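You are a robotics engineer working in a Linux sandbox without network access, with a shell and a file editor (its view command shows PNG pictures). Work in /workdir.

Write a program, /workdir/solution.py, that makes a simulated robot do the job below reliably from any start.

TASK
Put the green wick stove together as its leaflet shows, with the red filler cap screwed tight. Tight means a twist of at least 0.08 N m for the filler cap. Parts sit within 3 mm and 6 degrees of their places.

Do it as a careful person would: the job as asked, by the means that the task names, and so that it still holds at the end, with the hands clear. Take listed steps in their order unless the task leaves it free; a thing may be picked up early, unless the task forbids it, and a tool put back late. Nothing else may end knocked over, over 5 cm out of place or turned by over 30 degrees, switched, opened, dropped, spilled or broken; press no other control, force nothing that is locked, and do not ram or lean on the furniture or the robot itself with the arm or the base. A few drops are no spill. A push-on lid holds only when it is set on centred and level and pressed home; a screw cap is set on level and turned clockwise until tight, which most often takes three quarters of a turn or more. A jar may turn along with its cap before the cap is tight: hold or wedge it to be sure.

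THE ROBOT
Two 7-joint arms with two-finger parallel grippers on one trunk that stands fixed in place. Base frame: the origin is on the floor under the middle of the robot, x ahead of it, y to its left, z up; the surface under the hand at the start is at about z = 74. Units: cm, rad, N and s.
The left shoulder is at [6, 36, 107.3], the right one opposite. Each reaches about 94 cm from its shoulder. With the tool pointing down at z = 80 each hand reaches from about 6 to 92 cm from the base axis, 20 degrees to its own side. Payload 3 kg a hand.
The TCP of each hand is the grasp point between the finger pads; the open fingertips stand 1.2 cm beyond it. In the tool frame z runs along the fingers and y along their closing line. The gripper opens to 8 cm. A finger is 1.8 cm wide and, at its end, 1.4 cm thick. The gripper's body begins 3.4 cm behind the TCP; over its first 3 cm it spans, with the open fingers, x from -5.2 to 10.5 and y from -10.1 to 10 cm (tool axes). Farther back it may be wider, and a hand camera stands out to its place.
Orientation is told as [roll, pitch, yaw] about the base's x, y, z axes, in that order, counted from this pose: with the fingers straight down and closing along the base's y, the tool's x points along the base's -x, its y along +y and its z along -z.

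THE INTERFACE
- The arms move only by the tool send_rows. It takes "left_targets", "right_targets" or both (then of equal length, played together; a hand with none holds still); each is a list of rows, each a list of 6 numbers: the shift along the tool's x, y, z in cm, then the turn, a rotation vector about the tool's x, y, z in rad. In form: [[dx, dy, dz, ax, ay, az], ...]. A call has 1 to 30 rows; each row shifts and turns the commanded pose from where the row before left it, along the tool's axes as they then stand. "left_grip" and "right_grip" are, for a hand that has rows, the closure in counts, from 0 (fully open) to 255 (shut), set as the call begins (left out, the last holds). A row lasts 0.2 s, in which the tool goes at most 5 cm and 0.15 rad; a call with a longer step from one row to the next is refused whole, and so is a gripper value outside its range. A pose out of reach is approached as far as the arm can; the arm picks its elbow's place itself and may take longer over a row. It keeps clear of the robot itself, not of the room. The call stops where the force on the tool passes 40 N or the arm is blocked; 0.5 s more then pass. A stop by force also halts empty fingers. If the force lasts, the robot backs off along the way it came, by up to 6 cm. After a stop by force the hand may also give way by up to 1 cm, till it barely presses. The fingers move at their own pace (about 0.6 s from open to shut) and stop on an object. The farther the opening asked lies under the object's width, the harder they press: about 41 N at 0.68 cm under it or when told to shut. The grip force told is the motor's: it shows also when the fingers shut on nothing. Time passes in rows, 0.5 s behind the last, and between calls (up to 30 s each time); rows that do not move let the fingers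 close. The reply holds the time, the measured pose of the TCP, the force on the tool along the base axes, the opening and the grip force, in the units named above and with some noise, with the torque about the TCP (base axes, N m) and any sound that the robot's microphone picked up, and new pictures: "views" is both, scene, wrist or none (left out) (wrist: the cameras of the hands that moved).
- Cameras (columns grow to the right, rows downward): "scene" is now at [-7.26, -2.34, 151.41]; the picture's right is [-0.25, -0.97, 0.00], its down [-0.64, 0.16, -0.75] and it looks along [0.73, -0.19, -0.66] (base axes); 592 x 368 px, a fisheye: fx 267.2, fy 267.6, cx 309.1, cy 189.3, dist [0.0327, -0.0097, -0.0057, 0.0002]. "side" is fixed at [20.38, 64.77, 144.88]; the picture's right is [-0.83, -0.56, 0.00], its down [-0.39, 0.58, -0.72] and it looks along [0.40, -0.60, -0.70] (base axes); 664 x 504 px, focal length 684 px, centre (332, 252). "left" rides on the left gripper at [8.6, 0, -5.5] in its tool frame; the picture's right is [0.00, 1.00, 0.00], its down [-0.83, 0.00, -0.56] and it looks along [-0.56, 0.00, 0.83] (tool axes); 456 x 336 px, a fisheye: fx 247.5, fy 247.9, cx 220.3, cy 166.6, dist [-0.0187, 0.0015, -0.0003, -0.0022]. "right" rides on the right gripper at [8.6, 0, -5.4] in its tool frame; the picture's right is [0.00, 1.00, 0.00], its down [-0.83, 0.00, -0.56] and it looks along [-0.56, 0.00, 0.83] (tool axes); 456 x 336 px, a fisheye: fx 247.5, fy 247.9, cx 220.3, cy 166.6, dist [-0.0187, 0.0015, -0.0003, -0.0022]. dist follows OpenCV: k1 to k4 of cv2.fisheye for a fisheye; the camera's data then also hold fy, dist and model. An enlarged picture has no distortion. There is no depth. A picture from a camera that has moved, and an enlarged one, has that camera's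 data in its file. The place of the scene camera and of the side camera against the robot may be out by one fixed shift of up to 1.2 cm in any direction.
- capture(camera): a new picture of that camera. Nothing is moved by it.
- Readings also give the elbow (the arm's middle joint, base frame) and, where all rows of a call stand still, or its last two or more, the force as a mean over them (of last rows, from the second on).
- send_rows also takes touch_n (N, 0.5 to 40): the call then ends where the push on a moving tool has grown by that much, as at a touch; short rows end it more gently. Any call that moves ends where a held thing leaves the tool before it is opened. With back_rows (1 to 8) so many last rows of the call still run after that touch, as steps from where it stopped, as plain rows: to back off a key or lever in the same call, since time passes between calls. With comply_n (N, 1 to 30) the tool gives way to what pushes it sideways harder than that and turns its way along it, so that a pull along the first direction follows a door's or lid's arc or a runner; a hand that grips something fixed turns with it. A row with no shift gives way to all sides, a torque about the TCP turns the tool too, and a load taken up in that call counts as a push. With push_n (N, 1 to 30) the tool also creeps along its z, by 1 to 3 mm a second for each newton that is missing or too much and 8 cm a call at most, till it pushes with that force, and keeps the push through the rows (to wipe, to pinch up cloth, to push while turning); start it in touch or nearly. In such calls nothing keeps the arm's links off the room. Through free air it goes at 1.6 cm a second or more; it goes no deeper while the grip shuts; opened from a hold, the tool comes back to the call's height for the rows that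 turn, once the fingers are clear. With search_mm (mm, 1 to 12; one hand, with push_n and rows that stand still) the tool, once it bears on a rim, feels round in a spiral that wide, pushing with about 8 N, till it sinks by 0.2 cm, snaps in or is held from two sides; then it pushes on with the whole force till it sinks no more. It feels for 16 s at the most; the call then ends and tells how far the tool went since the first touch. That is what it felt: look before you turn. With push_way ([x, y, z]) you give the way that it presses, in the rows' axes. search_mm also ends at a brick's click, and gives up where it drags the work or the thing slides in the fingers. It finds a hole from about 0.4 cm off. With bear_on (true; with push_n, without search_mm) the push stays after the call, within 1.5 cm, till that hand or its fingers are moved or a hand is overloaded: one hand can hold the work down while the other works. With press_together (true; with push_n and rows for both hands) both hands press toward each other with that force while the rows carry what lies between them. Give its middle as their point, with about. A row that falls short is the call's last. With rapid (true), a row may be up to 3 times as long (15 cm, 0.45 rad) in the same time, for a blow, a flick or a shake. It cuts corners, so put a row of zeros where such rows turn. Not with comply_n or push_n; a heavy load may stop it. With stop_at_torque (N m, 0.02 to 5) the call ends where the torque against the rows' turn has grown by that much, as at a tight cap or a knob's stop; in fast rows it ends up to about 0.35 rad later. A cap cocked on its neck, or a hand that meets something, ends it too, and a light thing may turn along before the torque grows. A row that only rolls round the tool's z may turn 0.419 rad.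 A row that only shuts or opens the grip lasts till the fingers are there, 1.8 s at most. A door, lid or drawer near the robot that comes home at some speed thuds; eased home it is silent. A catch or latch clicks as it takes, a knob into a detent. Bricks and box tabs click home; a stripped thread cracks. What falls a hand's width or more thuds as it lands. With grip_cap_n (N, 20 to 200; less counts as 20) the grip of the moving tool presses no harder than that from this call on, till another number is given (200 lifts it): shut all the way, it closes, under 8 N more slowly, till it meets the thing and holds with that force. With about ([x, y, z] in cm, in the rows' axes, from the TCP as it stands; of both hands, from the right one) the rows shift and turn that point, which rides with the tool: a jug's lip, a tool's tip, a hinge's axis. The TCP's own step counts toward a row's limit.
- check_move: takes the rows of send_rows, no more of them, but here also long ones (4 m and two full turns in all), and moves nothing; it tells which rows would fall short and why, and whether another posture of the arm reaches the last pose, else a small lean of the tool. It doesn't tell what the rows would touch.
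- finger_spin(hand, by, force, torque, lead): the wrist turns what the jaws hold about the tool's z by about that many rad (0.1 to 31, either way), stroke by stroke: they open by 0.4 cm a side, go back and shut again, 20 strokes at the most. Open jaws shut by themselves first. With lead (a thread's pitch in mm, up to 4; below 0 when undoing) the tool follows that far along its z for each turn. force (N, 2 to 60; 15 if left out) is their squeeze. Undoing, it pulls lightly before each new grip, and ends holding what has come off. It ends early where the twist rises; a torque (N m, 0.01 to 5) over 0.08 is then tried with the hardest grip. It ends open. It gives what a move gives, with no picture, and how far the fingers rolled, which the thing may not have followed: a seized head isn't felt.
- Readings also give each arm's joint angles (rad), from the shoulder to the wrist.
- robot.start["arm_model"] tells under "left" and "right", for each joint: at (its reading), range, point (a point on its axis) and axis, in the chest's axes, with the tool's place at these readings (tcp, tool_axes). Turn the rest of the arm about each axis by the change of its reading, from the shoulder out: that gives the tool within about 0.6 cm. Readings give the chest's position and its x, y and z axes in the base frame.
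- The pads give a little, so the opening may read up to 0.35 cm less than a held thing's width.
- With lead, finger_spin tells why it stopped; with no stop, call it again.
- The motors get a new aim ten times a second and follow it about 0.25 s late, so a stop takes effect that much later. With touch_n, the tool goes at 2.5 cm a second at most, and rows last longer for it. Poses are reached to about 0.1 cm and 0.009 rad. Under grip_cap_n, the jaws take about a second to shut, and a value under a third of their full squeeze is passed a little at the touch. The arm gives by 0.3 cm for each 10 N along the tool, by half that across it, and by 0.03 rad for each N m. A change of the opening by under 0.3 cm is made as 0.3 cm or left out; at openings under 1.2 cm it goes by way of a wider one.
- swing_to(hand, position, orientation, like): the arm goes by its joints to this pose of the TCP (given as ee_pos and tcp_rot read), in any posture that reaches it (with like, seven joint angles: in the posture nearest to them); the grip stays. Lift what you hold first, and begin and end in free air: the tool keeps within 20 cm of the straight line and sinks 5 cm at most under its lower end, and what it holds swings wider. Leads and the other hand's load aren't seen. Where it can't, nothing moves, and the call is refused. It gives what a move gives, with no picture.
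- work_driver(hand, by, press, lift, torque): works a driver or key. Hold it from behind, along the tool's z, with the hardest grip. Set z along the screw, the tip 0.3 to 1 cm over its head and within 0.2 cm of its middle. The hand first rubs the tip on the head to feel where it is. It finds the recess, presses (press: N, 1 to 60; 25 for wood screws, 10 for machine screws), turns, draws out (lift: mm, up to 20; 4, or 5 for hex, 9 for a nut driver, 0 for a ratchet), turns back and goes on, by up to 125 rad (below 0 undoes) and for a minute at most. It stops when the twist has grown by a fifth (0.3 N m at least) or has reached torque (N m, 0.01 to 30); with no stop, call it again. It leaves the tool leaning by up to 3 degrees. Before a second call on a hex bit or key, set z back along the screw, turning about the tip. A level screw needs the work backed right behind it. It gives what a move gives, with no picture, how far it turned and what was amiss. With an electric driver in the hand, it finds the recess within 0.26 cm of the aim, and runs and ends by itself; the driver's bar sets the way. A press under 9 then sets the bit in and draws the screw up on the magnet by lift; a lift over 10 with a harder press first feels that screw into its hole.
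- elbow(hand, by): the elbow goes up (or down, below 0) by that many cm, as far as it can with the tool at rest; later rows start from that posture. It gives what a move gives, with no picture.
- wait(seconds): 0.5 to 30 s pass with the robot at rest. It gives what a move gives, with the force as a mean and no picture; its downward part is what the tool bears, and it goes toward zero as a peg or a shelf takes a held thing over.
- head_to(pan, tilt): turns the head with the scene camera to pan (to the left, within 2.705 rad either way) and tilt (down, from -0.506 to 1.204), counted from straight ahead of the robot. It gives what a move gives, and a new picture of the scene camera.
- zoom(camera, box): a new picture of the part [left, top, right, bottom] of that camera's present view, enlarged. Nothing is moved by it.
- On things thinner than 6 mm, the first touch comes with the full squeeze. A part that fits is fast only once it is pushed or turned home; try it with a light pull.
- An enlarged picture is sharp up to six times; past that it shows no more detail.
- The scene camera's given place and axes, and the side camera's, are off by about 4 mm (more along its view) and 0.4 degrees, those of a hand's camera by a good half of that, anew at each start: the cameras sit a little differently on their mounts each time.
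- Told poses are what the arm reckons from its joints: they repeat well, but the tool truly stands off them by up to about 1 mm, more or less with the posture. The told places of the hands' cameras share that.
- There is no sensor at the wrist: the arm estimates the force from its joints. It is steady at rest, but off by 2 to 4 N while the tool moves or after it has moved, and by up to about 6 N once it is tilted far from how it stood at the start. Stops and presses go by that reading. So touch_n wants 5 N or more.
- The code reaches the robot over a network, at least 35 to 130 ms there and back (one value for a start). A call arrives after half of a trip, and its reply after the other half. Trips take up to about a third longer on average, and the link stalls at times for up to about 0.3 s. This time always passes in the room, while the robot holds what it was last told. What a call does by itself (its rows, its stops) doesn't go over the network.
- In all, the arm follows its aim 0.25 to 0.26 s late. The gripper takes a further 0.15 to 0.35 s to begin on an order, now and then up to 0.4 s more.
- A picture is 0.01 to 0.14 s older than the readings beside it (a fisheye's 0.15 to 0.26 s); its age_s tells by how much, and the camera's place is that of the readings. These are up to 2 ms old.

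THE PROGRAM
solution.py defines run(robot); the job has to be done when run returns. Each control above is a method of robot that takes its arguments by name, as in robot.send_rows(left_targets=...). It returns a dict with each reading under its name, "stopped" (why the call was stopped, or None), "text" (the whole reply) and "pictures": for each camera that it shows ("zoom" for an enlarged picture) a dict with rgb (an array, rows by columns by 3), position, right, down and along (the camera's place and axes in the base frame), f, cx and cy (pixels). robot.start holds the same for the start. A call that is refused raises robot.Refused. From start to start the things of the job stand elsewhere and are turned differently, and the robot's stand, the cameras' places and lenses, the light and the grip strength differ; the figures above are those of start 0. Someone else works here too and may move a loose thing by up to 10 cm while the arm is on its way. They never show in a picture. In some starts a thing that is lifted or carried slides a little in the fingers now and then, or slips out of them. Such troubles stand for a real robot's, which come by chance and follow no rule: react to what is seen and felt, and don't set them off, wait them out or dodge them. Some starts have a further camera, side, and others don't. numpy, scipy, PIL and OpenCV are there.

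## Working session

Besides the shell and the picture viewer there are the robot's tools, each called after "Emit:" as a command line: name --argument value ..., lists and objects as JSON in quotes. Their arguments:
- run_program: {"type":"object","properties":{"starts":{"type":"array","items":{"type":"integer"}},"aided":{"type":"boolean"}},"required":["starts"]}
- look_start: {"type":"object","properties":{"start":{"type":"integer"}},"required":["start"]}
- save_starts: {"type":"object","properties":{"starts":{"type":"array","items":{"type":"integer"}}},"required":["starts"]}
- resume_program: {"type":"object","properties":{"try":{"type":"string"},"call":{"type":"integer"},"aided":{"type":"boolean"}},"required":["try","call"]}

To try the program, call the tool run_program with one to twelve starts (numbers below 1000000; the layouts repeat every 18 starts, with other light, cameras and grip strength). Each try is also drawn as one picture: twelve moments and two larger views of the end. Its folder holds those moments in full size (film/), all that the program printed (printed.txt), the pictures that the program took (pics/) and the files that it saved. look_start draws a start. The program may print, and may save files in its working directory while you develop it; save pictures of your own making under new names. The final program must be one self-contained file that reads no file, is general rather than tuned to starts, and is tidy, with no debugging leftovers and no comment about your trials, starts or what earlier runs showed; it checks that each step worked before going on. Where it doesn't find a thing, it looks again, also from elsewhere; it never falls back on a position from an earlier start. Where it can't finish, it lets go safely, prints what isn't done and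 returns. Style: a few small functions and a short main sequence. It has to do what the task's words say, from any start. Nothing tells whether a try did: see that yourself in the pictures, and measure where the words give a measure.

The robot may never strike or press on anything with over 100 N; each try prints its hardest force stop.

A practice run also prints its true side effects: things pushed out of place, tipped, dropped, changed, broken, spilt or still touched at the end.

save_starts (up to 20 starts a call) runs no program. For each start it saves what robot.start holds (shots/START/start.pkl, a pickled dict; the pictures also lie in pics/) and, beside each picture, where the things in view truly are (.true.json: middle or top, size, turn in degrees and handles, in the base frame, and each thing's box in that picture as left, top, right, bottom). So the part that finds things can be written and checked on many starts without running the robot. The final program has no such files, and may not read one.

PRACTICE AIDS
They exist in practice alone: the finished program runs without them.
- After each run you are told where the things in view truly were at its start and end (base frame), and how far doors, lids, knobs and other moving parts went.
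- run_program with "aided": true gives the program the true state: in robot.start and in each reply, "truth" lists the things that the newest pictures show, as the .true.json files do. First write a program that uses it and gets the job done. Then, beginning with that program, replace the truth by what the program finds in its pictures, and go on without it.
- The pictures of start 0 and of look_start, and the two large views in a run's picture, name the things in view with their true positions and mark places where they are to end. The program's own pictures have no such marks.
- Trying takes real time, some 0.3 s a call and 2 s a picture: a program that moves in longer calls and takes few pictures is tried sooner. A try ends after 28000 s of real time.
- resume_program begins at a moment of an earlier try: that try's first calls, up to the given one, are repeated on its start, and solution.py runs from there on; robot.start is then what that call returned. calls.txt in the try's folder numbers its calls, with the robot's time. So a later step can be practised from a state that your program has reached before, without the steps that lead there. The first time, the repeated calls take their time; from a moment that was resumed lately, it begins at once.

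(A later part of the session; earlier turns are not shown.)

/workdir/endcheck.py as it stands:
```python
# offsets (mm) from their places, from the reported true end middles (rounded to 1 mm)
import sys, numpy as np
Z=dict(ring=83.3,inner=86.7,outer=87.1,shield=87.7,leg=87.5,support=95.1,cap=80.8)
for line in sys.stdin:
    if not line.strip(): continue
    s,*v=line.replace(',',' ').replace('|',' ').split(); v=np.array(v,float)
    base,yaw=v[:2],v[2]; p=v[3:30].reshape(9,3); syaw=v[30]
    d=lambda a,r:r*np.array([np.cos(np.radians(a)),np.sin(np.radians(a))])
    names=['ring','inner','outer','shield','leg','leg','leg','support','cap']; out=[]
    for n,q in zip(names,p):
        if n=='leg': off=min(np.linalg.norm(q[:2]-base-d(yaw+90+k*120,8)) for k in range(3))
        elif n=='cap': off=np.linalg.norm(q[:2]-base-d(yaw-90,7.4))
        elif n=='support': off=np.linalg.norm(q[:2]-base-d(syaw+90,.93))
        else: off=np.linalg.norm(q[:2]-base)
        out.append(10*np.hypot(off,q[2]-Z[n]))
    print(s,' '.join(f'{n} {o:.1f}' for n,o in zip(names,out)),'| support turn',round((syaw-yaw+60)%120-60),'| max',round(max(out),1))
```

Emit:
run_program --starts '[54,55,56,57,58,59,60,61,62]' --aided false

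```text
start 54: the program ran to its end; ended at 874 s after 575 calls; force stops 0; side effects: none; picture: runs/042_start54/film.png
truly, at the start (base frame, cm): stove base middle [57.4, -4.5, 79.3], turned -91.0 degrees; burner ring middle [53.3, 12.1, 76.1], turned -91.0 degrees; inner chimney middle [53.4, -47.0, 79.1], turned 24.0 degrees; outer chimney middle [46.0, -22.3, 79.5], turned 165.0 degrees; heat shield middle [68.8, -34.1, 80.1], turned -82.0 degrees; stove leg middle [48.8, -30.3, 82.5], turned -91.0 degrees; stove leg middle [48.7, -36.1, 82.5], turned -91.0 degrees; stove leg middle [48.5, -41.9, 82.5], turned -91.0 degrees; pan support middle [62.0, 32.6, 76.1], turned 94.0 degrees; filler cap middle [48.2, 23.7, 75.7], turned 125.0 degrees; stove parts board middle [57.4, -4.5, 75.8], turned -91.0 degrees
truly, at the end (base frame, cm): stove base middle [57.4, -4.5, 79.3], turned -91.0 degrees; burner ring middle [57.4, -4.5, 83.3], turned -92.0 degrees; inner chimney middle [57.4, -4.5, 86.7], turned 104.0 degrees; outer chimney middle [57.4, -4.4, 87.1], turned 175.0 degrees; heat shield middle [57.4, -4.6, 87.7], turned -71.0 degrees; stove leg middle [65.3, -4.7, 87.5], turned 27.0 degrees; stove leg middle [53.4, 2.5, 87.5], turned -75.0 degrees; stove leg middle [53.1, -11.4, 87.5], turned -70.0 degrees; pan support middle [56.9, -3.7, 95.1], turned 29.0 degrees; filler cap middle [50.0, -4.3, 80.8], turned 131.0 degrees
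Trouble: the hand touched something on its way to the outer chimney.
The stove is assembled.

start 55: the program ran to its end; ended at 1005 s after 666 calls; force stops 0; side effects: none; picture: runs/042_start55/film.png
truly, at the start (base frame, cm): stove base middle [61.6, -4.6, 79.3], turned -88.0 degrees; burner ring middle [56.7, 11.8, 76.1], turned -88.0 degrees; inner chimney middle [50.9, -24.6, 79.1], turned 32.0 degrees; outer chimney middle [80.8, -22.4, 76.9], turned 86.0 degrees; heat shield middle [65.1, -36.0, 80.1], turned 30.0 degrees; stove leg middle [54.3, -30.8, 82.5], turned -88.0 degrees; stove leg middle [54.5, -36.6, 82.5], turned -88.0 degrees; stove leg middle [54.6, -42.4, 82.5], turned -88.0 degrees; pan support middle [55.1, 32.0, 76.1], turned 17.0 degrees; filler cap middle [74.3, 19.0, 75.3], turned 93.0 degrees; stove parts board middle [61.6, -4.6, 75.8], turned -88.0 degrees
truly, at the end (base frame, cm): stove base middle [61.6, -4.6, 79.3], turned -88.0 degrees; burner ring middle [61.6, -4.7, 83.3], turned -75.0 degrees; inner chimney middle [61.6, -4.6, 86.7], turned 33.0 degrees; outer chimney middle [61.6, -4.6, 87.1], turned -49.0 degrees; heat shield middle [61.6, -4.6, 87.7], turned 53.0 degrees; stove leg middle [69.5, -4.4, 87.5], turned 31.0 degrees; stove leg middle [57.3, 2.2, 87.5], turned 178.0 degrees; stove leg middle [57.8, -11.7, 87.5], turned -64.0 degrees; pan support middle [61.2, -3.9, 95.1], turned 32.0 degrees; filler cap middle [54.2, -4.8, 80.8], turned 15.0 degrees
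The stove is assembled.

start 56: the program ran to its end; ended at 888 s after 554 calls; force stops 0; side effects: none; picture: runs/042_start56/film.png
truly, at the start (base frame, cm): stove base middle [52.6, 6.0, 79.3], turned -90.0 degrees; burner ring middle [48.2, 22.5, 76.1], turned -90.0 degrees; inner chimney middle [51.4, -35.5, 79.1], turned 45.0 degrees; outer chimney middle [50.4, -10.7, 79.5], turned -164.0 degrees; heat shield middle [55.4, -23.6, 80.1], turned 89.0 degrees; stove leg middle [44.5, -20.0, 82.5], turned -90.0 degrees; stove leg middle [44.5, -25.8, 82.5], turned -90.0 degrees; stove leg middle [44.5, -31.6, 82.5], turned -90.0 degrees; pan support middle [53.7, 39.5, 76.1], turned -90.0 degrees; filler cap middle [42.6, 37.2, 75.7], turned -180.0 degrees; stove leaflet middle [80.1, 17.4, 87.3], turned -89.0 degrees; stove parts board middle [52.6, 6.0, 75.8], turned -90.0 degrees; sieve disc middle [64.5, -48.5, 75.0], turned -90.0 degrees
truly, at the end (base frame, cm): stove base middle [52.6, 6.0, 79.3], turned -90.0 degrees; burner ring middle [52.6, 6.0, 83.3], turned -85.0 degrees; inner chimney middle [52.6, 5.9, 86.7], turned 34.0 degrees; outer chimney middle [52.6, 6.0, 87.1], turned 0.0 degrees; heat shield middle [52.6, 5.9, 87.7], turned 118.0 degrees; stove leg middle [60.6, 5.9, 87.5], turned 151.0 degrees; stove leg middle [48.6, 12.9, 87.5], turned 90.0 degrees; stove leg middle [48.5, -1.0, 87.5], turned -82.0 degrees; pan support middle [53.5, 6.0, 95.1], turned -90.0 degrees; filler cap middle [45.2, 6.0, 80.8], turned 149.0 degrees
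The stove is assembled.

start 57: the program ran to its end; ended at 943 s after 599 calls; force stops 0; side effects: none; picture: runs/042_start57/film.png
truly, at the start (base frame, cm): stove base middle [60.8, -0.9, 79.3], turned -92.0 degrees; burner ring middle [56.9, 15.7, 76.1], turned -92.0 degrees; inner chimney middle [49.8, -17.6, 79.1], turned 23.0 degrees; outer chimney middle [57.2, -38.4, 79.5], turned -93.0 degrees; heat shield middle [69.6, -29.5, 80.1], turned 26.0 degrees; stove leg middle [51.8, -26.6, 82.5], turned -92.0 degrees; stove leg middle [51.6, -32.4, 82.5], turned -92.0 degrees; stove leg middle [51.4, -38.2, 82.5], turned -92.0 degrees; pan support middle [59.0, 36.4, 76.1], turned 165.0 degrees; filler cap middle [66.4, 14.9, 75.7], turned -38.0 degrees; stove leaflet middle [91.2, 13.5, 87.3], turned -82.0 degrees; stove parts board middle [60.8, -0.9, 75.8], turned -92.0 degrees
truly, at the end (base frame, cm): stove base middle [60.8, -0.9, 79.3], turned -92.0 degrees; burner ring middle [60.8, -0.9, 83.3], turned -80.0 degrees; inner chimney middle [60.7, -1.0, 86.7], turned 42.0 degrees; outer chimney middle [60.8, -0.9, 87.1], turned 164.0 degrees; heat shield middle [60.7, -0.9, 87.7], turned 58.0 degrees; stove leg middle [68.7, -1.2, 87.5], turned 140.0 degrees; stove leg middle [57.0, 6.2, 87.5], turned 177.0 degrees; stove leg middle [56.4, -7.6, 87.5], turned -77.0 degrees; pan support middle [60.3, -1.7, 95.1], turned 147.0 degrees; filler cap middle [53.4, -0.6, 80.8], turned 50.0 degrees
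Trouble: the right hand did not get there: stopped in row 5 (right hand): the held thing left the tool; the commanded pose is now the measured one.
The stove is assembled.

start 58: the program ran to its end; ended at 852 s after 558 calls; force stops 0; side effects: none; picture: runs/042_start58/film.png
truly, at the start (base frame, cm): stove base middle [41.6, -5.0, 79.3], turned -88.0 degrees; burner ring middle [36.7, 11.4, 76.1], turned -88.0 degrees; inner chimney middle [47.9, -45.7, 79.1], turned 178.0 degrees; outer chimney middle [47.2, -25.2, 79.5], turned 167.0 degrees; heat shield middle [46.9, -35.8, 80.1], turned -88.0 degrees; stove leg middle [34.3, -31.2, 82.5], turned -88.0 degrees; stove leg middle [34.4, -37.0, 82.5], turned -88.0 degrees; stove leg middle [34.6, -42.8, 82.5], turned -88.0 degrees; pan support middle [40.3, 31.3, 76.1], turned -23.0 degrees; filler cap middle [49.6, 16.8, 75.7], turned -97.0 degrees; stove parts board middle [41.6, -5.0, 75.8], turned -88.0 degrees; stove leaflet middle [78.1, 2.4, 87.3], turned -110.0 degrees; sieve disc middle [59.5, -58.5, 75.0], turned -90.0 degrees
truly, at the end (base frame, cm): stove base middle [41.5, -4.9, 79.3], turned -89.0 degrees; burner ring middle [41.5, -4.9, 83.3], turned -104.0 degrees; inner chimney middle [41.5, -5.0, 86.7], turned -174.0 degrees; outer chimney middle [41.5, -4.8, 87.1], turned -42.0 degrees; heat shield middle [41.5, -4.9, 87.7], turned -41.0 degrees; stove leg middle [49.5, -4.7, 87.5], turned -91.0 degrees; stove leg middle [37.3, 1.9, 87.5], turned -61.0 degrees; stove leg middle [37.6, -11.9, 87.5], turned -133.0 degrees; pan support middle [42.5, -4.9, 95.1], turned -89.0 degrees; filler cap middle [34.1, -5.1, 80.8], turned -29.0 degrees
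The stove is assembled.

start 59: the program ran to its end; ended at 912 s after 604 calls; force stops 0; side effects: none; picture: runs/042_start59/film.png
truly, at the start (base frame, cm): stove base middle [77.6, 1.3, 79.3], turned -92.0 degrees; burner ring middle [73.6, 17.9, 76.1], turned -92.0 degrees; inner chimney middle [71.0, -16.2, 79.1], turned -148.0 degrees; outer chimney middle [82.3, -17.4, 79.5], turned -134.0 degrees; heat shield middle [85.0, -31.4, 80.1], turned 134.0 degrees; stove leg middle [68.8, -24.5, 82.5], turned -92.0 degrees; stove leg middle [68.7, -30.3, 82.5], turned -92.0 degrees; stove leg middle [68.5, -36.1, 82.5], turned -92.0 degrees; pan support middle [75.2, 40.1, 76.1], turned -65.0 degrees; filler cap middle [91.2, 17.8, 75.4], turned -31.0 degrees
truly, at the end (base frame, cm): stove base middle [77.6, 1.3, 79.3], turned -92.0 degrees; burner ring middle [77.6, 1.3, 83.3], turned -87.0 degrees; inner chimney middle [77.6, 1.3, 86.7], turned -80.0 degrees; outer chimney middle [77.5, 1.2, 87.1], turned -46.0 degrees; heat shield middle [77.6, 1.2, 87.7], turned 94.0 degrees; stove leg middle [85.6, 1.0, 87.5], turned 39.0 degrees; stove leg middle [73.8, 8.4, 87.5], turned 28.0 degrees; stove leg middle [73.3, -5.5, 87.5], turned -82.0 degrees; pan support middle [78.6, 1.3, 95.1], turned -92.0 degrees; filler cap middle [70.2, 1.5, 80.8], turned 4.0 degrees
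Trouble: the outer chimney is no longer where it was.
The stove is assembled.

start 60: the program ran to its end; ended at 931 s after 616 calls; force stops 0; side effects: none; picture: runs/042_start60/film.png
truly, at the start (base frame, cm): stove base middle [62.6, -1.3, 79.3], turned -91.0 degrees; burner ring middle [52.4, 18.0, 76.1], turned 82.0 degrees; inner chimney middle [65.6, -19.7, 79.1], turned 78.0 degrees; outer chimney middle [81.2, -19.4, 76.9], turned -80.0 degrees; heat shield middle [73.1, -34.1, 80.1], turned -57.0 degrees; stove leg middle [54.4, -27.2, 82.5], turned -91.0 degrees; stove leg middle [54.3, -33.0, 82.5], turned -91.0 degrees; stove leg middle [54.3, -38.8, 82.5], turned -91.0 degrees; pan support middle [58.3, 38.2, 76.1], turned 50.0 degrees; filler cap middle [74.1, 15.5, 75.7], turned 67.0 degrees; stove parts board middle [62.6, -1.3, 75.8], turned -91.0 degrees; stove leaflet middle [97.5, 10.5, 87.3], turned -76.0 degrees
truly, at the end (base frame, cm): stove base middle [62.6, -1.3, 79.3], turned -90.0 degrees; burner ring middle [62.6, -1.3, 83.3], turned 76.0 degrees; inner chimney middle [62.6, -1.3, 86.7], turned 81.0 degrees; outer chimney middle [62.6, -1.3, 87.1], turned -164.0 degrees; heat shield middle [62.5, -1.3, 87.7], turned -10.0 degrees; stove leg middle [70.5, -1.3, 87.5], turned 30.0 degrees; stove leg middle [58.5, 5.6, 87.5], turned -75.0 degrees; stove leg middle [58.5, -8.2, 87.5], turned -74.0 degrees; pan support middle [62.2, -0.5, 95.1], turned 30.0 degrees; filler cap middle [55.2, -1.3, 80.8], turned 150.0 degrees
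The stove is assembled.

start 61: the program ran to its end; ended at 1042 s after 682 calls; force stops 0; side effects: none; picture: runs/042_start61/film.png
truly, at the start (base frame, cm): stove base middle [46.5, -9.2, 79.3], turned -91.0 degrees; burner ring middle [42.3, 7.4, 76.1], turned -91.0 degrees; inner chimney middle [30.3, -54.9, 76.0], turned 132.0 degrees; outer chimney middle [53.5, -29.9, 79.5], turned 81.0 degrees; heat shield middle [46.2, -41.0, 80.1], turned -17.0 degrees; stove leg middle [38.0, -35.0, 82.5], turned -91.0 degrees; stove leg middle [37.9, -40.8, 82.5], turned -91.0 degrees; stove leg middle [37.8, -46.6, 82.5], turned -91.0 degrees; pan support middle [41.9, 23.9, 76.1], turned -80.0 degrees; filler cap middle [52.3, 5.9, 75.7], turned 31.0 degrees; stove parts board middle [46.5, -9.2, 75.8], turned -91.0 degrees; sieve disc middle [59.5, -63.5, 75.0], turned -90.0 degrees; stove leaflet middle [74.2, 10.6, 87.3], turned -87.0 degrees; pulp bag middle [73.5, -63.5, 77.2], turned -90.0 degrees; drip pan middle [61.9, -78.5, 75.0], turned -90.0 degrees
truly, at the end (base frame, cm): stove base middle [46.5, -9.2, 79.3], turned -91.0 degrees; burner ring middle [46.5, -9.2, 83.3], turned -112.0 degrees; inner chimney middle [46.5, -9.1, 86.7], turned 101.0 degrees; outer chimney middle [46.5, -9.1, 87.1], turned -119.0 degrees; heat shield middle [46.5, -9.3, 87.7], turned -113.0 degrees; stove leg middle [54.5, -9.3, 87.5], turned 135.0 degrees; stove leg middle [42.6, -2.2, 87.5], turned -73.0 degrees; stove leg middle [42.3, -16.0, 87.5], turned -63.0 degrees; pan support middle [47.5, -9.2, 95.1], turned -91.0 degrees; filler cap middle [39.1, -9.0, 80.8], turned 99.0 degrees
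Trouble: the pan support is no longer where it was.
The stove is assembled.

start 62: the program ran to its end; ended at 1040 s after 661 calls; force stops 0; side effects: none; picture: runs/042_start62/film.png
truly, at the start (base frame, cm): stove base middle [51.4, -1.0, 79.3], turned -89.0 degrees; burner ring middle [46.7, 15.5, 76.1], turned -89.0 degrees; inner chimney middle [34.2, -32.3, 75.9], turned -95.0 degrees; outer chimney middle [65.9, -20.5, 79.1], turned 159.0 degrees; heat shield middle [53.1, -35.9, 80.1], turned -79.0 degrees; stove leg middle [43.7, -27.1, 82.5], turned -89.0 degrees; stove leg middle [43.7, -32.9, 82.5], turned -89.0 degrees; stove leg middle [43.8, -38.7, 82.5], turned -89.0 degrees; pan support middle [54.1, 35.4, 76.1], turned -100.0 degrees; filler cap middle [62.7, 15.3, 75.7], turned 14.0 degrees; stove parts board middle [51.4, -1.0, 75.8], turned -89.0 degrees; sieve disc middle [64.5, -53.5, 75.0], turned -90.0 degrees
truly, at the end (base frame, cm): stove base middle [51.4, -1.0, 79.3], turned -90.0 degrees; burner ring middle [51.4, -0.9, 83.3], turned -89.0 degrees; inner chimney middle [51.4, -0.8, 86.7], turned -13.0 degrees; outer chimney middle [51.5, -0.9, 87.1], turned -111.0 degrees; heat shield middle [51.4, -1.0, 87.7], turned -55.0 degrees; stove leg middle [59.3, -0.9, 87.5], turned 136.0 degrees; stove leg middle [47.3, 5.9, 87.5], turned 179.0 degrees; stove leg middle [47.4, -7.9, 87.5], turned -71.0 degrees; pan support middle [52.4, -1.0, 95.1], turned -90.0 degrees; filler cap middle [44.0, -1.0, 80.8], turned 114.0 degrees
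The stove is assembled.
```

Emit:
run_program --starts '[63,64,65,66,67,68,69,70,71]' --aided false

```text
start 63: the program ran to its end; ended at 897 s after 564 calls; force stops 0; side effects: none; picture: runs/043_start63/film.png
truly, at the start (base frame, cm): stove base middle [47.9, -4.7, 79.3], turned -90.0 degrees; burner ring middle [43.4, 11.8, 76.1], turned -90.0 degrees; inner chimney middle [40.1, -25.1, 79.1], turned 168.0 degrees; outer chimney middle [59.9, -21.3, 79.5], turned 18.0 degrees; heat shield middle [58.6, -38.5, 80.1], turned -90.0 degrees; stove leg middle [40.0, -30.7, 82.5], turned -90.0 degrees; stove leg middle [40.0, -36.5, 82.5], turned -90.0 degrees; stove leg middle [40.0, -42.3, 82.5], turned -90.0 degrees; pan support middle [51.0, 32.4, 76.1], turned 83.0 degrees; filler cap middle [36.3, 25.3, 75.7], turned 133.0 degrees; stove parts board middle [47.9, -4.7, 75.8], turned -90.0 degrees; sieve disc middle [59.5, -58.5, 75.0], turned -90.0 degrees; pulp bag middle [73.5, -58.5, 77.2], turned -90.0 degrees; stove leaflet middle [76.6, 9.8, 87.3], turned -92.0 degrees
truly, at the end (base frame, cm): stove base middle [47.9, -4.7, 79.3], turned -90.0 degrees; burner ring middle [47.9, -4.7, 83.3], turned -83.0 degrees; inner chimney middle [47.9, -4.7, 86.7], turned -176.0 degrees; outer chimney middle [47.9, -4.6, 87.1], turned 51.0 degrees; heat shield middle [47.8, -4.7, 87.7], turned -30.0 degrees; stove leg middle [55.8, -4.6, 87.5], turned 140.0 degrees; stove leg middle [43.8, 2.2, 87.5], turned -68.0 degrees; stove leg middle [43.8, -11.7, 87.5], turned -57.0 degrees; pan support middle [47.5, -3.9, 95.1], turned 30.0 degrees; filler cap middle [40.5, -4.7, 80.8], turned -97.0 degrees
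The stove is assembled.

start 64: the program ran to its end; ended at 994 s after 653 calls; force stops 0; side effects: none; picture: runs/043_start64/film.png
truly, at the start (base frame, cm): stove base middle [56.5, -4.5, 79.3], turned -90.0 degrees; burner ring middle [52.0, 12.0, 76.1], turned -90.0 degrees; inner chimney middle [38.2, -22.7, 76.0], turned 85.0 degrees; outer chimney middle [55.8, -54.0, 76.8], turned -178.0 degrees; heat shield middle [65.3, -28.8, 80.1], turned 127.0 degrees; stove leg middle [48.5, -30.5, 82.5], turned -90.0 degrees; stove leg middle [48.5, -36.3, 82.5], turned -90.0 degrees; stove leg middle [48.5, -42.1, 82.5], turned -90.0 degrees; pan support middle [55.7, 32.4, 76.1], turned 14.0 degrees; filler cap middle [69.4, 14.5, 75.5], turned -124.0 degrees; stove parts board middle [56.5, -4.5, 75.8], turned -90.0 degrees; stove leaflet middle [87.4, 12.4, 87.3], turned -101.0 degrees
truly, at the end (base frame, cm): stove base middle [56.5, -4.5, 79.3], turned -90.0 degrees; burner ring middle [56.5, -4.5, 83.3], turned -73.0 degrees; inner chimney middle [56.5, -4.5, 86.7], turned -148.0 degrees; outer chimney middle [56.5, -4.5, 87.1], turned 24.0 degrees; heat shield middle [56.4, -4.5, 87.7], turned 154.0 degrees; stove leg middle [64.4, -4.5, 87.5], turned 137.0 degrees; stove leg middle [52.4, 2.4, 87.5], turned 173.0 degrees; stove leg middle [52.4, -11.4, 87.5], turned -64.0 degrees; pan support middle [56.0, -3.7, 95.1], turned 30.0 degrees; filler cap middle [49.1, -4.5, 80.8], turned 148.0 degrees
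The stove is assembled.

start 65: the program ran to its end; ended at 1018 s after 649 calls; force stops 0; side effects: none; picture: runs/043_start65/film.png
truly, at the start (base frame, cm): stove base middle [50.8, -0.1, 79.3], turned -88.0 degrees; burner ring middle [45.6, 16.2, 76.1], turned -88.0 degrees; inner chimney middle [47.0, -42.4, 79.1], turned -152.0 degrees; outer chimney middle [54.9, -17.0, 79.5], turned -133.0 degrees; heat shield middle [53.1, -27.6, 80.1], turned -88.0 degrees; stove leg middle [43.8, -26.4, 82.5], turned -88.0 degrees; stove leg middle [44.1, -32.2, 82.5], turned -88.0 degrees; stove leg middle [44.3, -38.0, 82.5], turned -88.0 degrees; pan support middle [52.8, 33.1, 76.1], turned -88.0 degrees; filler cap middle [64.6, -16.6, 75.4], turned -78.0 degrees; stove leaflet middle [81.7, 16.4, 87.3], turned -76.0 degrees; stove parts board middle [50.8, -0.1, 75.8], turned -88.0 degrees; sieve disc middle [64.5, -53.5, 75.0], turned -90.0 degrees
truly, at the end (base frame, cm): stove base middle [50.8, -0.1, 79.3], turned -88.0 degrees; burner ring middle [50.8, -0.2, 83.3], turned -76.0 degrees; inner chimney middle [50.7, -0.3, 86.7], turned -46.0 degrees; outer chimney middle [50.8, -0.1, 87.1], turned 13.0 degrees; heat shield middle [50.7, -0.1, 87.7], turned -92.0 degrees; stove leg middle [58.7, 0.2, 87.5], turned 25.0 degrees; stove leg middle [46.4, 6.6, 87.5], turned 180.0 degrees; stove leg middle [47.0, -7.3, 87.5], turned -75.0 degrees; pan support middle [51.6, -0.2, 95.1], turned -87.0 degrees; filler cap middle [43.4, -0.4, 80.8], turned 9.0 degrees
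Trouble: the right hand did not get there: stopped in row 5 (right hand): the held thing left the tool; the commanded pose is now the measured one.
Trouble: the third leg is not in the fingers as it should be.
The stove is assembled.

start 66: the program ran to its end; ended at 865 s after 565 calls; force stops 0; side effects: none; picture: runs/043_start66/film.png
truly, at the start (base frame, cm): stove base middle [55.7, -4.6, 79.3], turned -92.0 degrees; burner ring middle [51.7, 12.0, 76.1], turned -92.0 degrees; inner chimney middle [43.0, -20.3, 79.1], turned -1.0 degrees; outer chimney middle [65.9, -24.7, 79.5], turned -148.0 degrees; heat shield middle [62.8, -37.0, 80.1], turned 19.0 degrees; stove leg middle [46.9, -30.3, 82.5], turned -92.0 degrees; stove leg middle [46.8, -36.1, 82.5], turned -92.0 degrees; stove leg middle [46.6, -41.9, 82.5], turned -92.0 degrees; pan support middle [50.3, 34.7, 76.1], turned 31.0 degrees; filler cap middle [66.9, 14.3, 75.7], turned 164.0 degrees; stove parts board middle [55.7, -4.6, 75.8], turned -92.0 degrees; stove leaflet middle [86.8, 13.7, 87.3], turned -95.0 degrees
truly, at the end (base frame, cm): stove base middle [55.7, -4.6, 79.3], turned -92.0 degrees; burner ring middle [55.7, -4.5, 83.3], turned -86.0 degrees; inner chimney middle [55.8, -4.6, 86.7], turned 16.0 degrees; outer chimney middle [55.7, -4.6, 87.1], turned -4.0 degrees; heat shield middle [55.7, -4.6, 87.7], turned 54.0 degrees; stove leg middle [63.7, -4.8, 87.5], turned 23.0 degrees; stove leg middle [51.9, 2.5, 87.5], turned 171.0 degrees; stove leg middle [51.4, -11.4, 87.5], turned -77.0 degrees; pan support middle [55.3, -3.8, 95.1], turned 28.0 degrees; filler cap middle [48.3, -4.3, 80.8], turned -150.0 degrees
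Trouble: the filler cap is no longer where it was.
The stove is assembled.

start 67: the program ran to its end; ended at 1161 s after 801 calls; force stops 0; side effects: none; picture: runs/043_start67/film.png
truly, at the start (base frame, cm): stove base middle [54.1, -9.2, 79.3], turned -90.0 degrees; burner ring middle [49.7, 7.4, 76.1], turned -90.0 degrees; inner chimney middle [50.8, -30.2, 79.1], turned -120.0 degrees; outer chimney middle [47.7, -58.5, 76.9], turned -169.0 degrees; heat shield middle [65.2, -43.1, 80.1], turned -58.0 degrees; stove leg middle [45.9, -35.1, 82.5], turned -90.0 degrees; stove leg middle [45.8, -40.9, 82.5], turned -90.0 degrees; stove leg middle [45.8, -46.7, 82.5], turned -90.0 degrees; pan support middle [50.5, 29.4, 76.1], turned -27.0 degrees; filler cap middle [60.9, 9.1, 75.7], turned 32.0 degrees; sieve disc middle [69.5, -63.5, 75.0], turned -90.0 degrees; stove parts board middle [54.1, -9.2, 75.8], turned -90.0 degrees; pulp bag middle [83.5, -63.5, 77.2], turned -90.0 degrees
truly, at the end (base frame, cm): stove base middle [54.1, -9.1, 79.3], turned -91.0 degrees; burner ring middle [54.1, -9.1, 83.3], turned -91.0 degrees; inner chimney middle [54.1, -9.2, 86.7], turned -49.0 degrees; outer chimney middle [54.2, -9.1, 87.1], turned -29.0 degrees; heat shield middle [54.1, -9.1, 87.7], turned 47.0 degrees; stove leg middle [62.1, -9.2, 87.5], turned 141.0 degrees; stove leg middle [50.1, -2.1, 87.5], turned -67.0 degrees; stove leg middle [49.9, -16.0, 87.5], turned -46.0 degrees; pan support middle [55.0, -9.1, 95.1], turned -91.0 degrees; filler cap middle [46.7, -9.0, 80.8], turned 113.0 degrees
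Trouble: the burner ring is no longer where it was.
Trouble: the right hand did not get there: stopped in row 6 (right hand): the held thing left the tool; the commanded pose is now the measured one.
Trouble: the right hand did not get there: stopped in row 5 (right hand): the held thing left the tool; the commanded pose is now the measured one.
Trouble: the right hand did not get there: stopped in row 5 (right hand): the held thing left the tool; the commanded pose is now the measured one.
Trouble: the second leg is not in the fingers as it should be.
Trouble: the third leg is not in the fingers as it should be.
The stove is assembled.

start 68: the program ran to its end; ended at 947 s after 624 calls; force stops 0; side effects: none; picture: runs/043_start68/film.png
truly, at the start (base frame, cm): stove base middle [45.7, -4.0, 79.3], turned -90.0 degrees; burner ring middle [41.3, 12.5, 76.1], turned -90.0 degrees; inner chimney middle [41.9, -24.9, 79.1], turned -20.0 degrees; outer chimney middle [57.2, -21.9, 79.5], turned -123.0 degrees; heat shield middle [46.3, -38.4, 80.1], turned 26.0 degrees; stove leg middle [37.5, -30.0, 82.5], turned -90.0 degrees; stove leg middle [37.5, -35.8, 82.5], turned -90.0 degrees; stove leg middle [37.4, -41.6, 82.5], turned -90.0 degrees; pan support middle [50.1, 31.6, 76.1], turned -162.0 degrees; filler cap middle [54.4, 14.8, 75.7], turned 156.0 degrees; stove leaflet middle [79.3, 11.3, 87.3], turned -84.0 degrees; stove parts board middle [45.7, -4.0, 75.8], turned -90.0 degrees; sieve disc middle [59.5, -58.5, 75.0], turned -90.0 degrees; pulp bag middle [73.5, -58.5, 77.2], turned -90.0 degrees
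truly, at the end (base frame, cm): stove base middle [45.7, -4.0, 79.3], turned -91.0 degrees; burner ring middle [45.6, -4.0, 83.3], turned -81.0 degrees; inner chimney middle [45.6, -3.9, 86.7], turned -29.0 degrees; outer chimney middle [45.6, -4.0, 87.1], turned 113.0 degrees; heat shield middle [45.6, -4.1, 87.7], turned 40.0 degrees; stove leg middle [53.6, -4.1, 87.5], turned 137.0 degrees; stove leg middle [41.6, 3.0, 87.5], turned -71.0 degrees; stove leg middle [41.5, -10.9, 87.5], turned -73.0 degrees; pan support middle [45.2, -4.7, 95.1], turned 150.0 degrees; filler cap middle [38.3, -3.9, 80.8], turned -114.0 degrees
Trouble: the right hand did not get there: stopped in row 5 (right hand): the held thing left the tool; the commanded pose is now the measured one.
The stove is assembled.

start 69: the program ran to its end; ended at 835 s after 546 calls; force stops 0; side effects: none; picture: runs/043_start69/film.png
truly, at the start (base frame, cm): stove base middle [54.8, -5.4, 79.3], turned -93.0 degrees; burner ring middle [51.2, 11.3, 76.1], turned -93.0 degrees; inner chimney middle [50.8, -21.7, 79.1], turned 117.0 degrees; outer chimney middle [63.4, -24.1, 79.5], turned -172.0 degrees; heat shield middle [60.5, -38.8, 80.1], turned 145.0 degrees; stove leg middle [45.4, -30.9, 82.5], turned -93.0 degrees; stove leg middle [45.0, -36.7, 82.5], turned -93.0 degrees; stove leg middle [44.7, -42.5, 82.5], turned -93.0 degrees; pan support middle [48.1, 31.8, 76.1], turned 110.0 degrees; filler cap middle [66.6, 14.8, 75.7], turned -76.0 degrees; stove leaflet middle [90.5, 7.0, 87.3], turned -80.0 degrees; stove parts board middle [54.8, -5.4, 75.8], turned -93.0 degrees
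truly, at the end (base frame, cm): stove base middle [54.8, -5.3, 79.3], turned -94.0 degrees; burner ring middle [54.8, -5.4, 83.3], turned -82.0 degrees; inner chimney middle [54.7, -5.4, 86.7], turned 163.0 degrees; outer chimney middle [54.9, -5.3, 87.1], turned 140.0 degrees; heat shield middle [54.7, -5.4, 87.7], turned -119.0 degrees; stove leg middle [62.8, -5.8, 87.5], turned 25.0 degrees; stove leg middle [51.2, 1.8, 87.5], turned -79.0 degrees; stove leg middle [50.3, -12.0, 87.5], turned -68.0 degrees; pan support middle [54.5, -4.6, 95.1], turned 26.0 degrees; filler cap middle [47.4, -4.9, 80.8], turned 119.0 degrees
The stove is assembled.

start 70: the program ran to its end; ended at 875 s after 589 calls; force stops 0; side effects: none; picture: runs/043_start70/film.png
truly, at the start (base frame, cm): stove base middle [49.7, 4.1, 79.3], turned -88.0 degrees; burner ring middle [39.5, 22.4, 76.1], turned -169.0 degrees; inner chimney middle [41.9, -38.8, 79.1], turned 117.0 degrees; outer chimney middle [45.8, -14.1, 79.5], turned 77.0 degrees; heat shield middle [52.8, -30.4, 80.1], turned 152.0 degrees; stove leg middle [42.8, -22.2, 82.5], turned -88.0 degrees; stove leg middle [43.0, -28.0, 82.5], turned -88.0 degrees; stove leg middle [43.3, -33.8, 82.5], turned -88.0 degrees; pan support middle [45.3, 40.8, 76.1], turned 168.0 degrees; filler cap middle [57.7, 22.3, 75.7], turned 4.0 degrees; stove parts board middle [49.7, 4.1, 75.8], turned -88.0 degrees; stove leaflet middle [82.2, 21.9, 87.3], turned -106.0 degrees; sieve disc middle [64.5, -48.5, 75.0], turned -90.0 degrees
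truly, at the end (base frame, cm): stove base middle [49.7, 4.1, 79.3], turned -88.0 degrees; burner ring middle [49.6, 4.1, 83.3], turned -163.0 degrees; inner chimney middle [49.5, 4.0, 86.7], turned 139.0 degrees; outer chimney middle [49.6, 4.2, 87.1], turned 111.0 degrees; heat shield middle [49.6, 4.1, 87.7], turned 171.0 degrees; stove leg middle [57.6, 4.4, 87.5], turned 26.0 degrees; stove leg middle [45.3, 10.9, 87.5], turned -73.0 degrees; stove leg middle [45.8, -3.0, 87.5], turned -73.0 degrees; pan support middle [49.2, 3.3, 95.1], turned 152.0 degrees; filler cap middle [42.3, 3.9, 80.8], turned 61.0 degrees
Trouble: the burner ring is no longer where it was.
The stove is assembled.

start 71: the program ran to its end; ended at 798 s after 543 calls; force stops 0; side effects: none; picture: runs/043_start71/film.png
truly, at the start (base frame, cm): stove base middle [56.0, 11.2, 79.3], turned -91.0 degrees; burner ring middle [51.7, 27.7, 76.1], turned -91.0 degrees; inner chimney middle [48.6, -8.7, 79.1], turned -140.0 degrees; outer chimney middle [66.4, -7.3, 79.5], turned -59.0 degrees; heat shield middle [54.6, -25.2, 80.1], turned -5.0 degrees; stove leg middle [47.6, -14.7, 82.5], turned -91.0 degrees; stove leg middle [47.5, -20.5, 82.5], turned -91.0 degrees; stove leg middle [47.4, -26.3, 82.5], turned -91.0 degrees; pan support middle [49.4, 45.1, 76.1], turned 164.0 degrees; filler cap middle [63.8, 33.0, 75.7], turned -11.0 degrees; stove leaflet middle [84.4, 23.6, 87.3], turned -86.0 degrees; stove parts board middle [56.0, 11.2, 75.8], turned -91.0 degrees; sieve disc middle [69.5, -43.5, 75.0], turned -90.0 degrees; pulp bag middle [83.5, -43.5, 77.2], turned -90.0 degrees
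truly, at the end (base frame, cm): stove base middle [56.1, 11.1, 79.3], turned -91.0 degrees; burner ring middle [56.1, 11.1, 83.3], turned -90.0 degrees; inner chimney middle [56.1, 11.1, 86.7], turned -166.0 degrees; outer chimney middle [56.1, 11.2, 87.1], turned -39.0 degrees; heat shield middle [56.1, 11.2, 87.7], turned -92.0 degrees; stove leg middle [64.1, 11.0, 87.5], turned 27.0 degrees; stove leg middle [52.2, 18.1, 87.5], turned 178.0 degrees; stove leg middle [52.0, 4.3, 87.5], turned -89.0 degrees; pan support middle [55.8, 10.4, 95.1], turned 149.0 degrees; filler cap middle [48.7, 11.3, 80.8], turned -31.0 degrees
The stove is assembled.
```

```bash
cd /workdir && python endcheck.py <<'E'
54 57.4,-4.5,-91 | 57.4,-4.5,83.3 57.4,-4.5,86.7 57.4,-4.4,87.1 57.4,-4.6,87.7 65.3,-4.7,87.5 53.4,2.5,87.5 53.1,-11.4,87.5 56.9,-3.7,95.1 50.0,-4.3,80.8 | 29
55 61.6,-4.6,-88 | 61.6,-4.7,83.3 61.6,-4.6,86.7 61.6,-4.6,87.1 61.6,-4.6,87.7 69.5,-4.4,87.5 57.3,2.2,87.5 57.8,-11.7,87.5 61.2,-3.9,95.1 54.2,-4.8,80.8 | 32
56 52.6,6.0,-90 | 52.6,6.0,83.3 52.6,5.9,86.7 52.6,6.0,87.1 52.6,5.9,87.7 60.6,5.9,87.5 48.6,12.9,87.5 48.5,-1.0,87.5 53.5,6.0,95.1 45.2,6.0,80.8 | -90
57 60.8,-0.9,-92 | 60.8,-0.9,83.3 60.7,-1.0,86.7 60.8,-0.9,87.1 60.7,-0.9,87.7 68.7,-1.2,87.5 57.0,6.2,87.5 56.4,-7.6,87.5 60.3,-1.7,95.1 53.4,-0.6,80.8 | 147
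58 41.5,-4.9,-89 | 41.5,-4.9,83.3 41.5,-5.0,86.7 41.5,-4.8,87.1 41.5,-4.9,87.7 49.5,-4.7,87.5 37.3,1.9,87.5 37.6,-11.9,87.5 42.5,-4.9,95.1 34.1,-5.1,80.8 | -89
59 77.6,1.3,-92 | 77.6,1.3,83.3 77.6,1.3,86.7 77.5,1.2,87.1 77.6,1.2,87.7 85.6,1.0,87.5 73.8,8.4,87.5 73.3,-5.5,87.5 78.6,1.3,95.1 70.2,1.5,80.8 | -92
60 62.6,-1.3,-90 | 62.6,-1.3,83.3 62.6,-1.3,86.7 62.6,-1.3,87.1 62.5,-1.3,87.7 70.5,-1.3,87.5 58.5,5.6,87.5 58.5,-8.2,87.5 62.2,-0.5,95.1 55.2,-1.3,80.8 | 30
61 46.5,-9.2,-91 | 46.5,-9.2,83.3 46.5,-9.1,86.7 46.5,-9.1,87.1 46.5,-9.3,87.7 54.5,-9.3,87.5 42.6,-2.2,87.5 42.3,-16.0,87.5 47.5,-9.2,95.1 39.1,-9.0,80.8 | -91
62 51.4,-1.0,-90 | 51.4,-0.9,83.3 51.4,-0.8,86.7 51.5,-0.9,87.1 51.4,-1.0,87.7 59.3,-0.9,87.5 47.3,5.9,87.5 47.4,-7.9,87.5 52.4,-1.0,95.1 44.0,-1.0,80.8 | -90
63 47.9,-4.7,-90 | 47.9,-4.7,83.3 47.9,-4.7,86.7 47.9,-4.6,87.1 47.8,-4.7,87.7 55.8,-4.6,87.5 43.8,2.2,87.5 43.8,-11.7,87.5 47.5,-3.9,95.1 40.5,-4.7,80.8 | 30
64 56.5,-4.5,-90 | 56.5,-4.5,83.3 56.5,-4.5,86.7 56.5,-4.5,87.1 56.4,-4.5,87.7 64.4,-4.5,87.5 52.4,2.4,87.5 52.4,-11.4,87.5 56.0,-3.7,95.1 49.1,-4.5,80.8 | 30
65 50.8,-0.1,-88 | 50.8,-0.2,83.3 50.7,-0.3,86.7 50.8,-0.1,87.1 50.7,-0.1,87.7 58.7,0.2,87.5 46.4,6.6,87.5 47.0,-7.3,87.5 51.6,-0.2,95.1 43.4,-0.4,80.8 | -87
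66 55.7,-4.6,-92 | 55.7,-4.5,83.3 55.8,-4.6,86.7 55.7,-4.6,87.1 55.7,-4.6,87.7 63.7,-4.8,87.5 51.9,2.5,87.5 51.4,-11.4,87.5 55.3,-3.8,95.1 48.3,-4.3,80.8 | 28
67 54.1,-9.1,-91 | 54.1,-9.1,83.3 54.1,-9.2,86.7 54.2,-9.1,87.1 54.1,-9.1,87.7 62.1,-9.2,87.5 50.1,-2.1,87.5 49.9,-16.0,87.5 55.0,-9.1,95.1 46.7,-9.0,80.8 | -91
68 45.7,-4.0,-91 | 45.6,-4.0,83.3 45.6,-3.9,86.7 45.6,-4.0,87.1 45.6,-4.1,87.7 53.6,-4.1,87.5 41.6,3.0,87.5 41.5,-10.9,87.5 45.2,-4.7,95.1 38.3,-3.9,80.8 | 150
69 54.8,-5.3,-94 | 54.8,-5.4,83.3 54.7,-5.4,86.7 54.9,-5.3,87.1 54.7,-5.4,87.7 62.8,-5.8,87.5 51.2,1.8,87.5 50.3,-12.0,87.5 54.5,-4.6,95.1 47.4,-4.9,80.8 | 26
70 49.7,4.1,-88 | 49.6,4.1,83.3 49.5,4.0,86.7 49.6,4.2,87.1 49.6,4.1,87.7 57.6,4.4,87.5 45.3,10.9,87.5 45.8,-3.0,87.5 49.2,3.3,95.1 42.3,3.9,80.8 | 152
71 56.1,11.1,-91 | 56.1,11.1,83.3 56.1,11.1,86.7 56.1,11.2,87.1 56.1,11.2,87.7 64.1,11.0,87.5 52.2,18.1,87.5 52.0,4.3,87.5 55.8,10.4,95.1 48.7,11.3,80.8 | 149
E
md5sum solution.py; cp solution.py solution_043.py; ls runs/043_start67
```

```text
54 ring 0.0 inner 0.0 outer 1.0 shield 1.0 leg 1.2 leg 1.2 leg 1.8 support 0.5 cap 0.7 | support turn 0 | max 1.8
55 ring 1.0 inner 0.0 outer 0.0 shield 0.0 leg 1.2 leg 0.6 leg 0.6 support 1.3 cap 0.6 | support turn 0 | max 1.3
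56 ring 0.0 inner 1.0 outer 0.0 shield 1.0 leg 1.0 leg 0.3 leg 1.2 support 0.3 cap 0.0 | support turn 0 | max 1.2
57 ring 0.0 inner 1.4 outer 0.0 shield 1.0 leg 1.0 leg 0.6 leg 1.8 support 0.2 cap 0.4 | support turn -1 | max 1.8
58 ring 0.0 inner 1.0 outer 1.0 shield 0.0 leg 0.6 leg 1.0 leg 0.2 support 0.7 cap 0.7 | support turn 0 | max 1.0
59 ring 0.0 inner 0.0 outer 1.4 shield 1.0 leg 0.2 leg 0.6 leg 0.6 support 0.8 cap 0.6 | support turn 0 | max 1.4
60 ring 0.0 inner 0.0 outer 0.0 shield 1.0 leg 1.0 leg 1.0 leg 1.0 support 0.7 cap 0.0 | support turn 0 | max 1.0
61 ring 0.0 inner 1.0 outer 1.0 shield 1.0 leg 0.4 leg 0.2 leg 1.0 support 0.7 cap 0.7 | support turn 0 | max 1.0
62 ring 1.0 inner 2.0 outer 1.4 shield 0.0 leg 1.4 leg 1.0 leg 0.3 support 0.7 cap 0.0 | support turn 0 | max 2.0
63 ring 0.0 inner 0.0 outer 1.0 shield 1.0 leg 1.4 leg 1.0 leg 1.2 support 0.7 cap 0.0 | support turn 0 | max 1.4
64 ring 0.0 inner 0.0 outer 0.0 shield 1.0 leg 1.0 leg 1.0 leg 1.0 support 0.4 cap 0.0 | support turn 0 | max 1.0
65 ring 1.0 inner 2.2 outer 0.0 shield 1.0 leg 1.0 leg 1.8 leg 1.4 support 2.0 cap 0.4 | support turn 1 | max 2.2
66 ring 1.0 inner 1.0 outer 0.0 shield 0.0 leg 0.8 leg 0.6 leg 0.6 support 0.4 cap 0.4 | support turn 0 | max 1.0
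67 ring 0.0 inner 1.0 outer 1.0 shield 0.0 leg 0.4 leg 1.2 leg 0.9 support 0.3 cap 0.3 | support turn 0 | max 1.2
68 ring 1.0 inner 1.4 outer 1.0 shield 1.4 leg 1.1 leg 2.2 leg 0.9 support 1.1 cap 0.3 | support turn 1 | max 2.2
69 ring 1.0 inner 1.4 outer 1.0 shield 1.4 leg 0.6 leg 1.3 leg 0.7 support 1.7 cap 1.2 | support turn 0 | max 1.7
70 ring 1.0 inner 2.2 outer 1.4 shield 1.0 leg 1.0 leg 1.6 leg 1.5 support 0.7 cap 0.6 | support turn 0 | max 2.2
71 ring 0.0 inner 0.0 outer 1.0 shield 1.0 leg 0.4 leg 0.2 leg 0.6 support 2.0 cap 0.7 | support turn 0 | max 2.0
f620f9793047e3123902344ba5feb18f  solution.py
calls.txt
film
film.png
pics
printed.txt
solution.py
```

View /workdir/runs/043_start67/film.png

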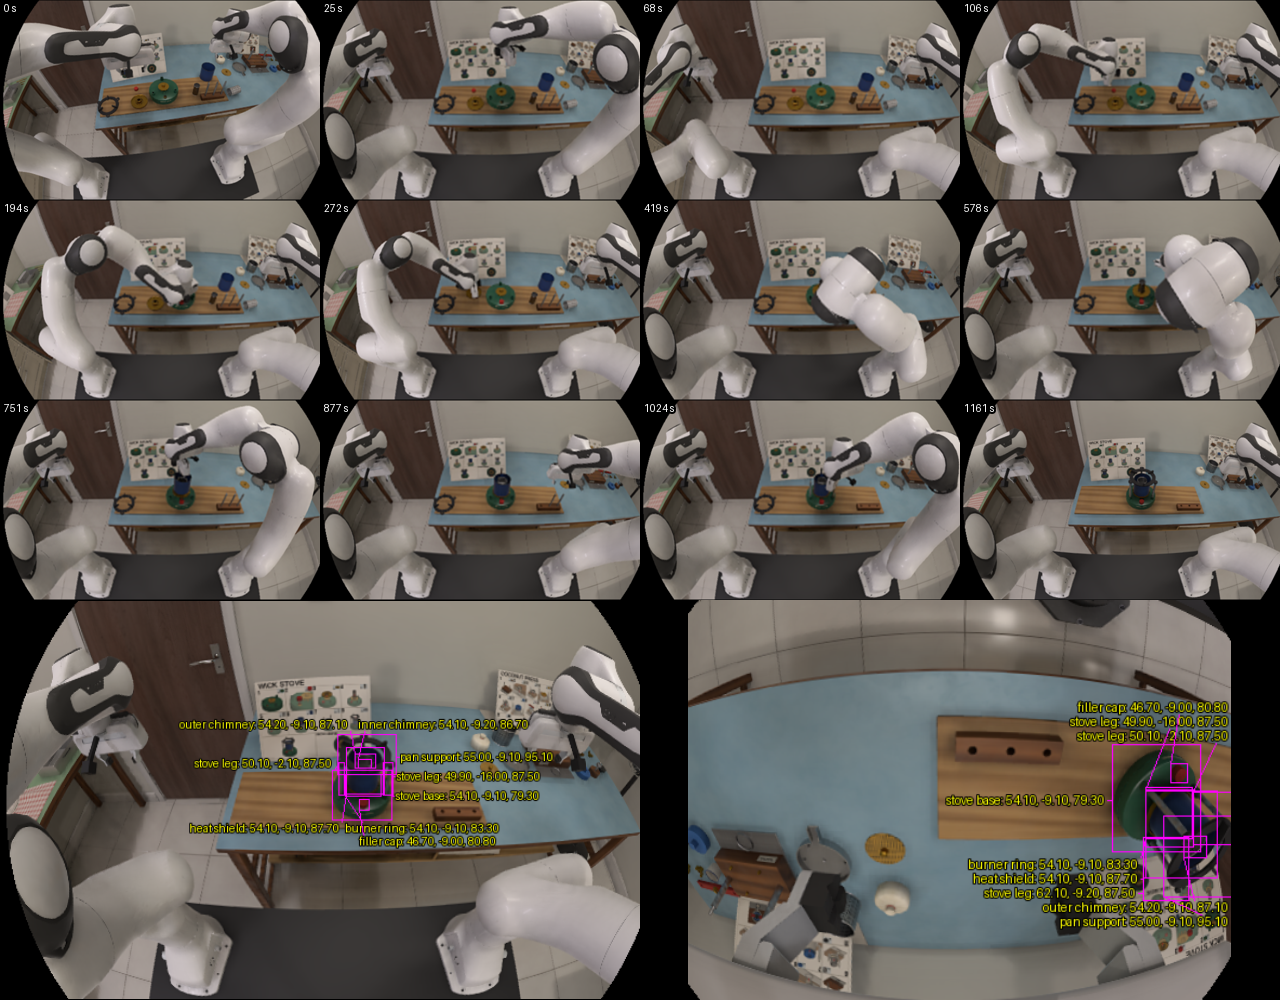

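```bash
cd /workdir && ls runs/042_start54/pics | tail -4; python - <<'E'
import glob,cv2,numpy as np
ims=[]
for d in sorted(glob.glob('runs/04[23]_start*')):
    f=sorted(glob.glob(d+'/pics/*zoom*.png'),key=lambda p:int(p.split('/')[-1].split('_')[0]))[-1]
    im=cv2.resize(cv2.imread(f),(250,250),interpolation=cv2.INTER_AREA); cv2.putText(im,d.split('_')[-1],(3,14),0,.5,(0,255,255),1); ims.append(im)
cv2.imwrite('/tmp/ends.png',np.vstack([np.hstack(ims[k:k+6]) for k in range(0,18,6)]))
E
grep -n -i -E "stop|touch" runs/042_start54/calls.txt | head -12; for d in runs/04[23]_start*; do cmp -s $d/solution.py solution.py || echo differs $d; done
```

```text
615_zoom.json
615_zoom.png
618_zoom.json
618_zoom.png
```

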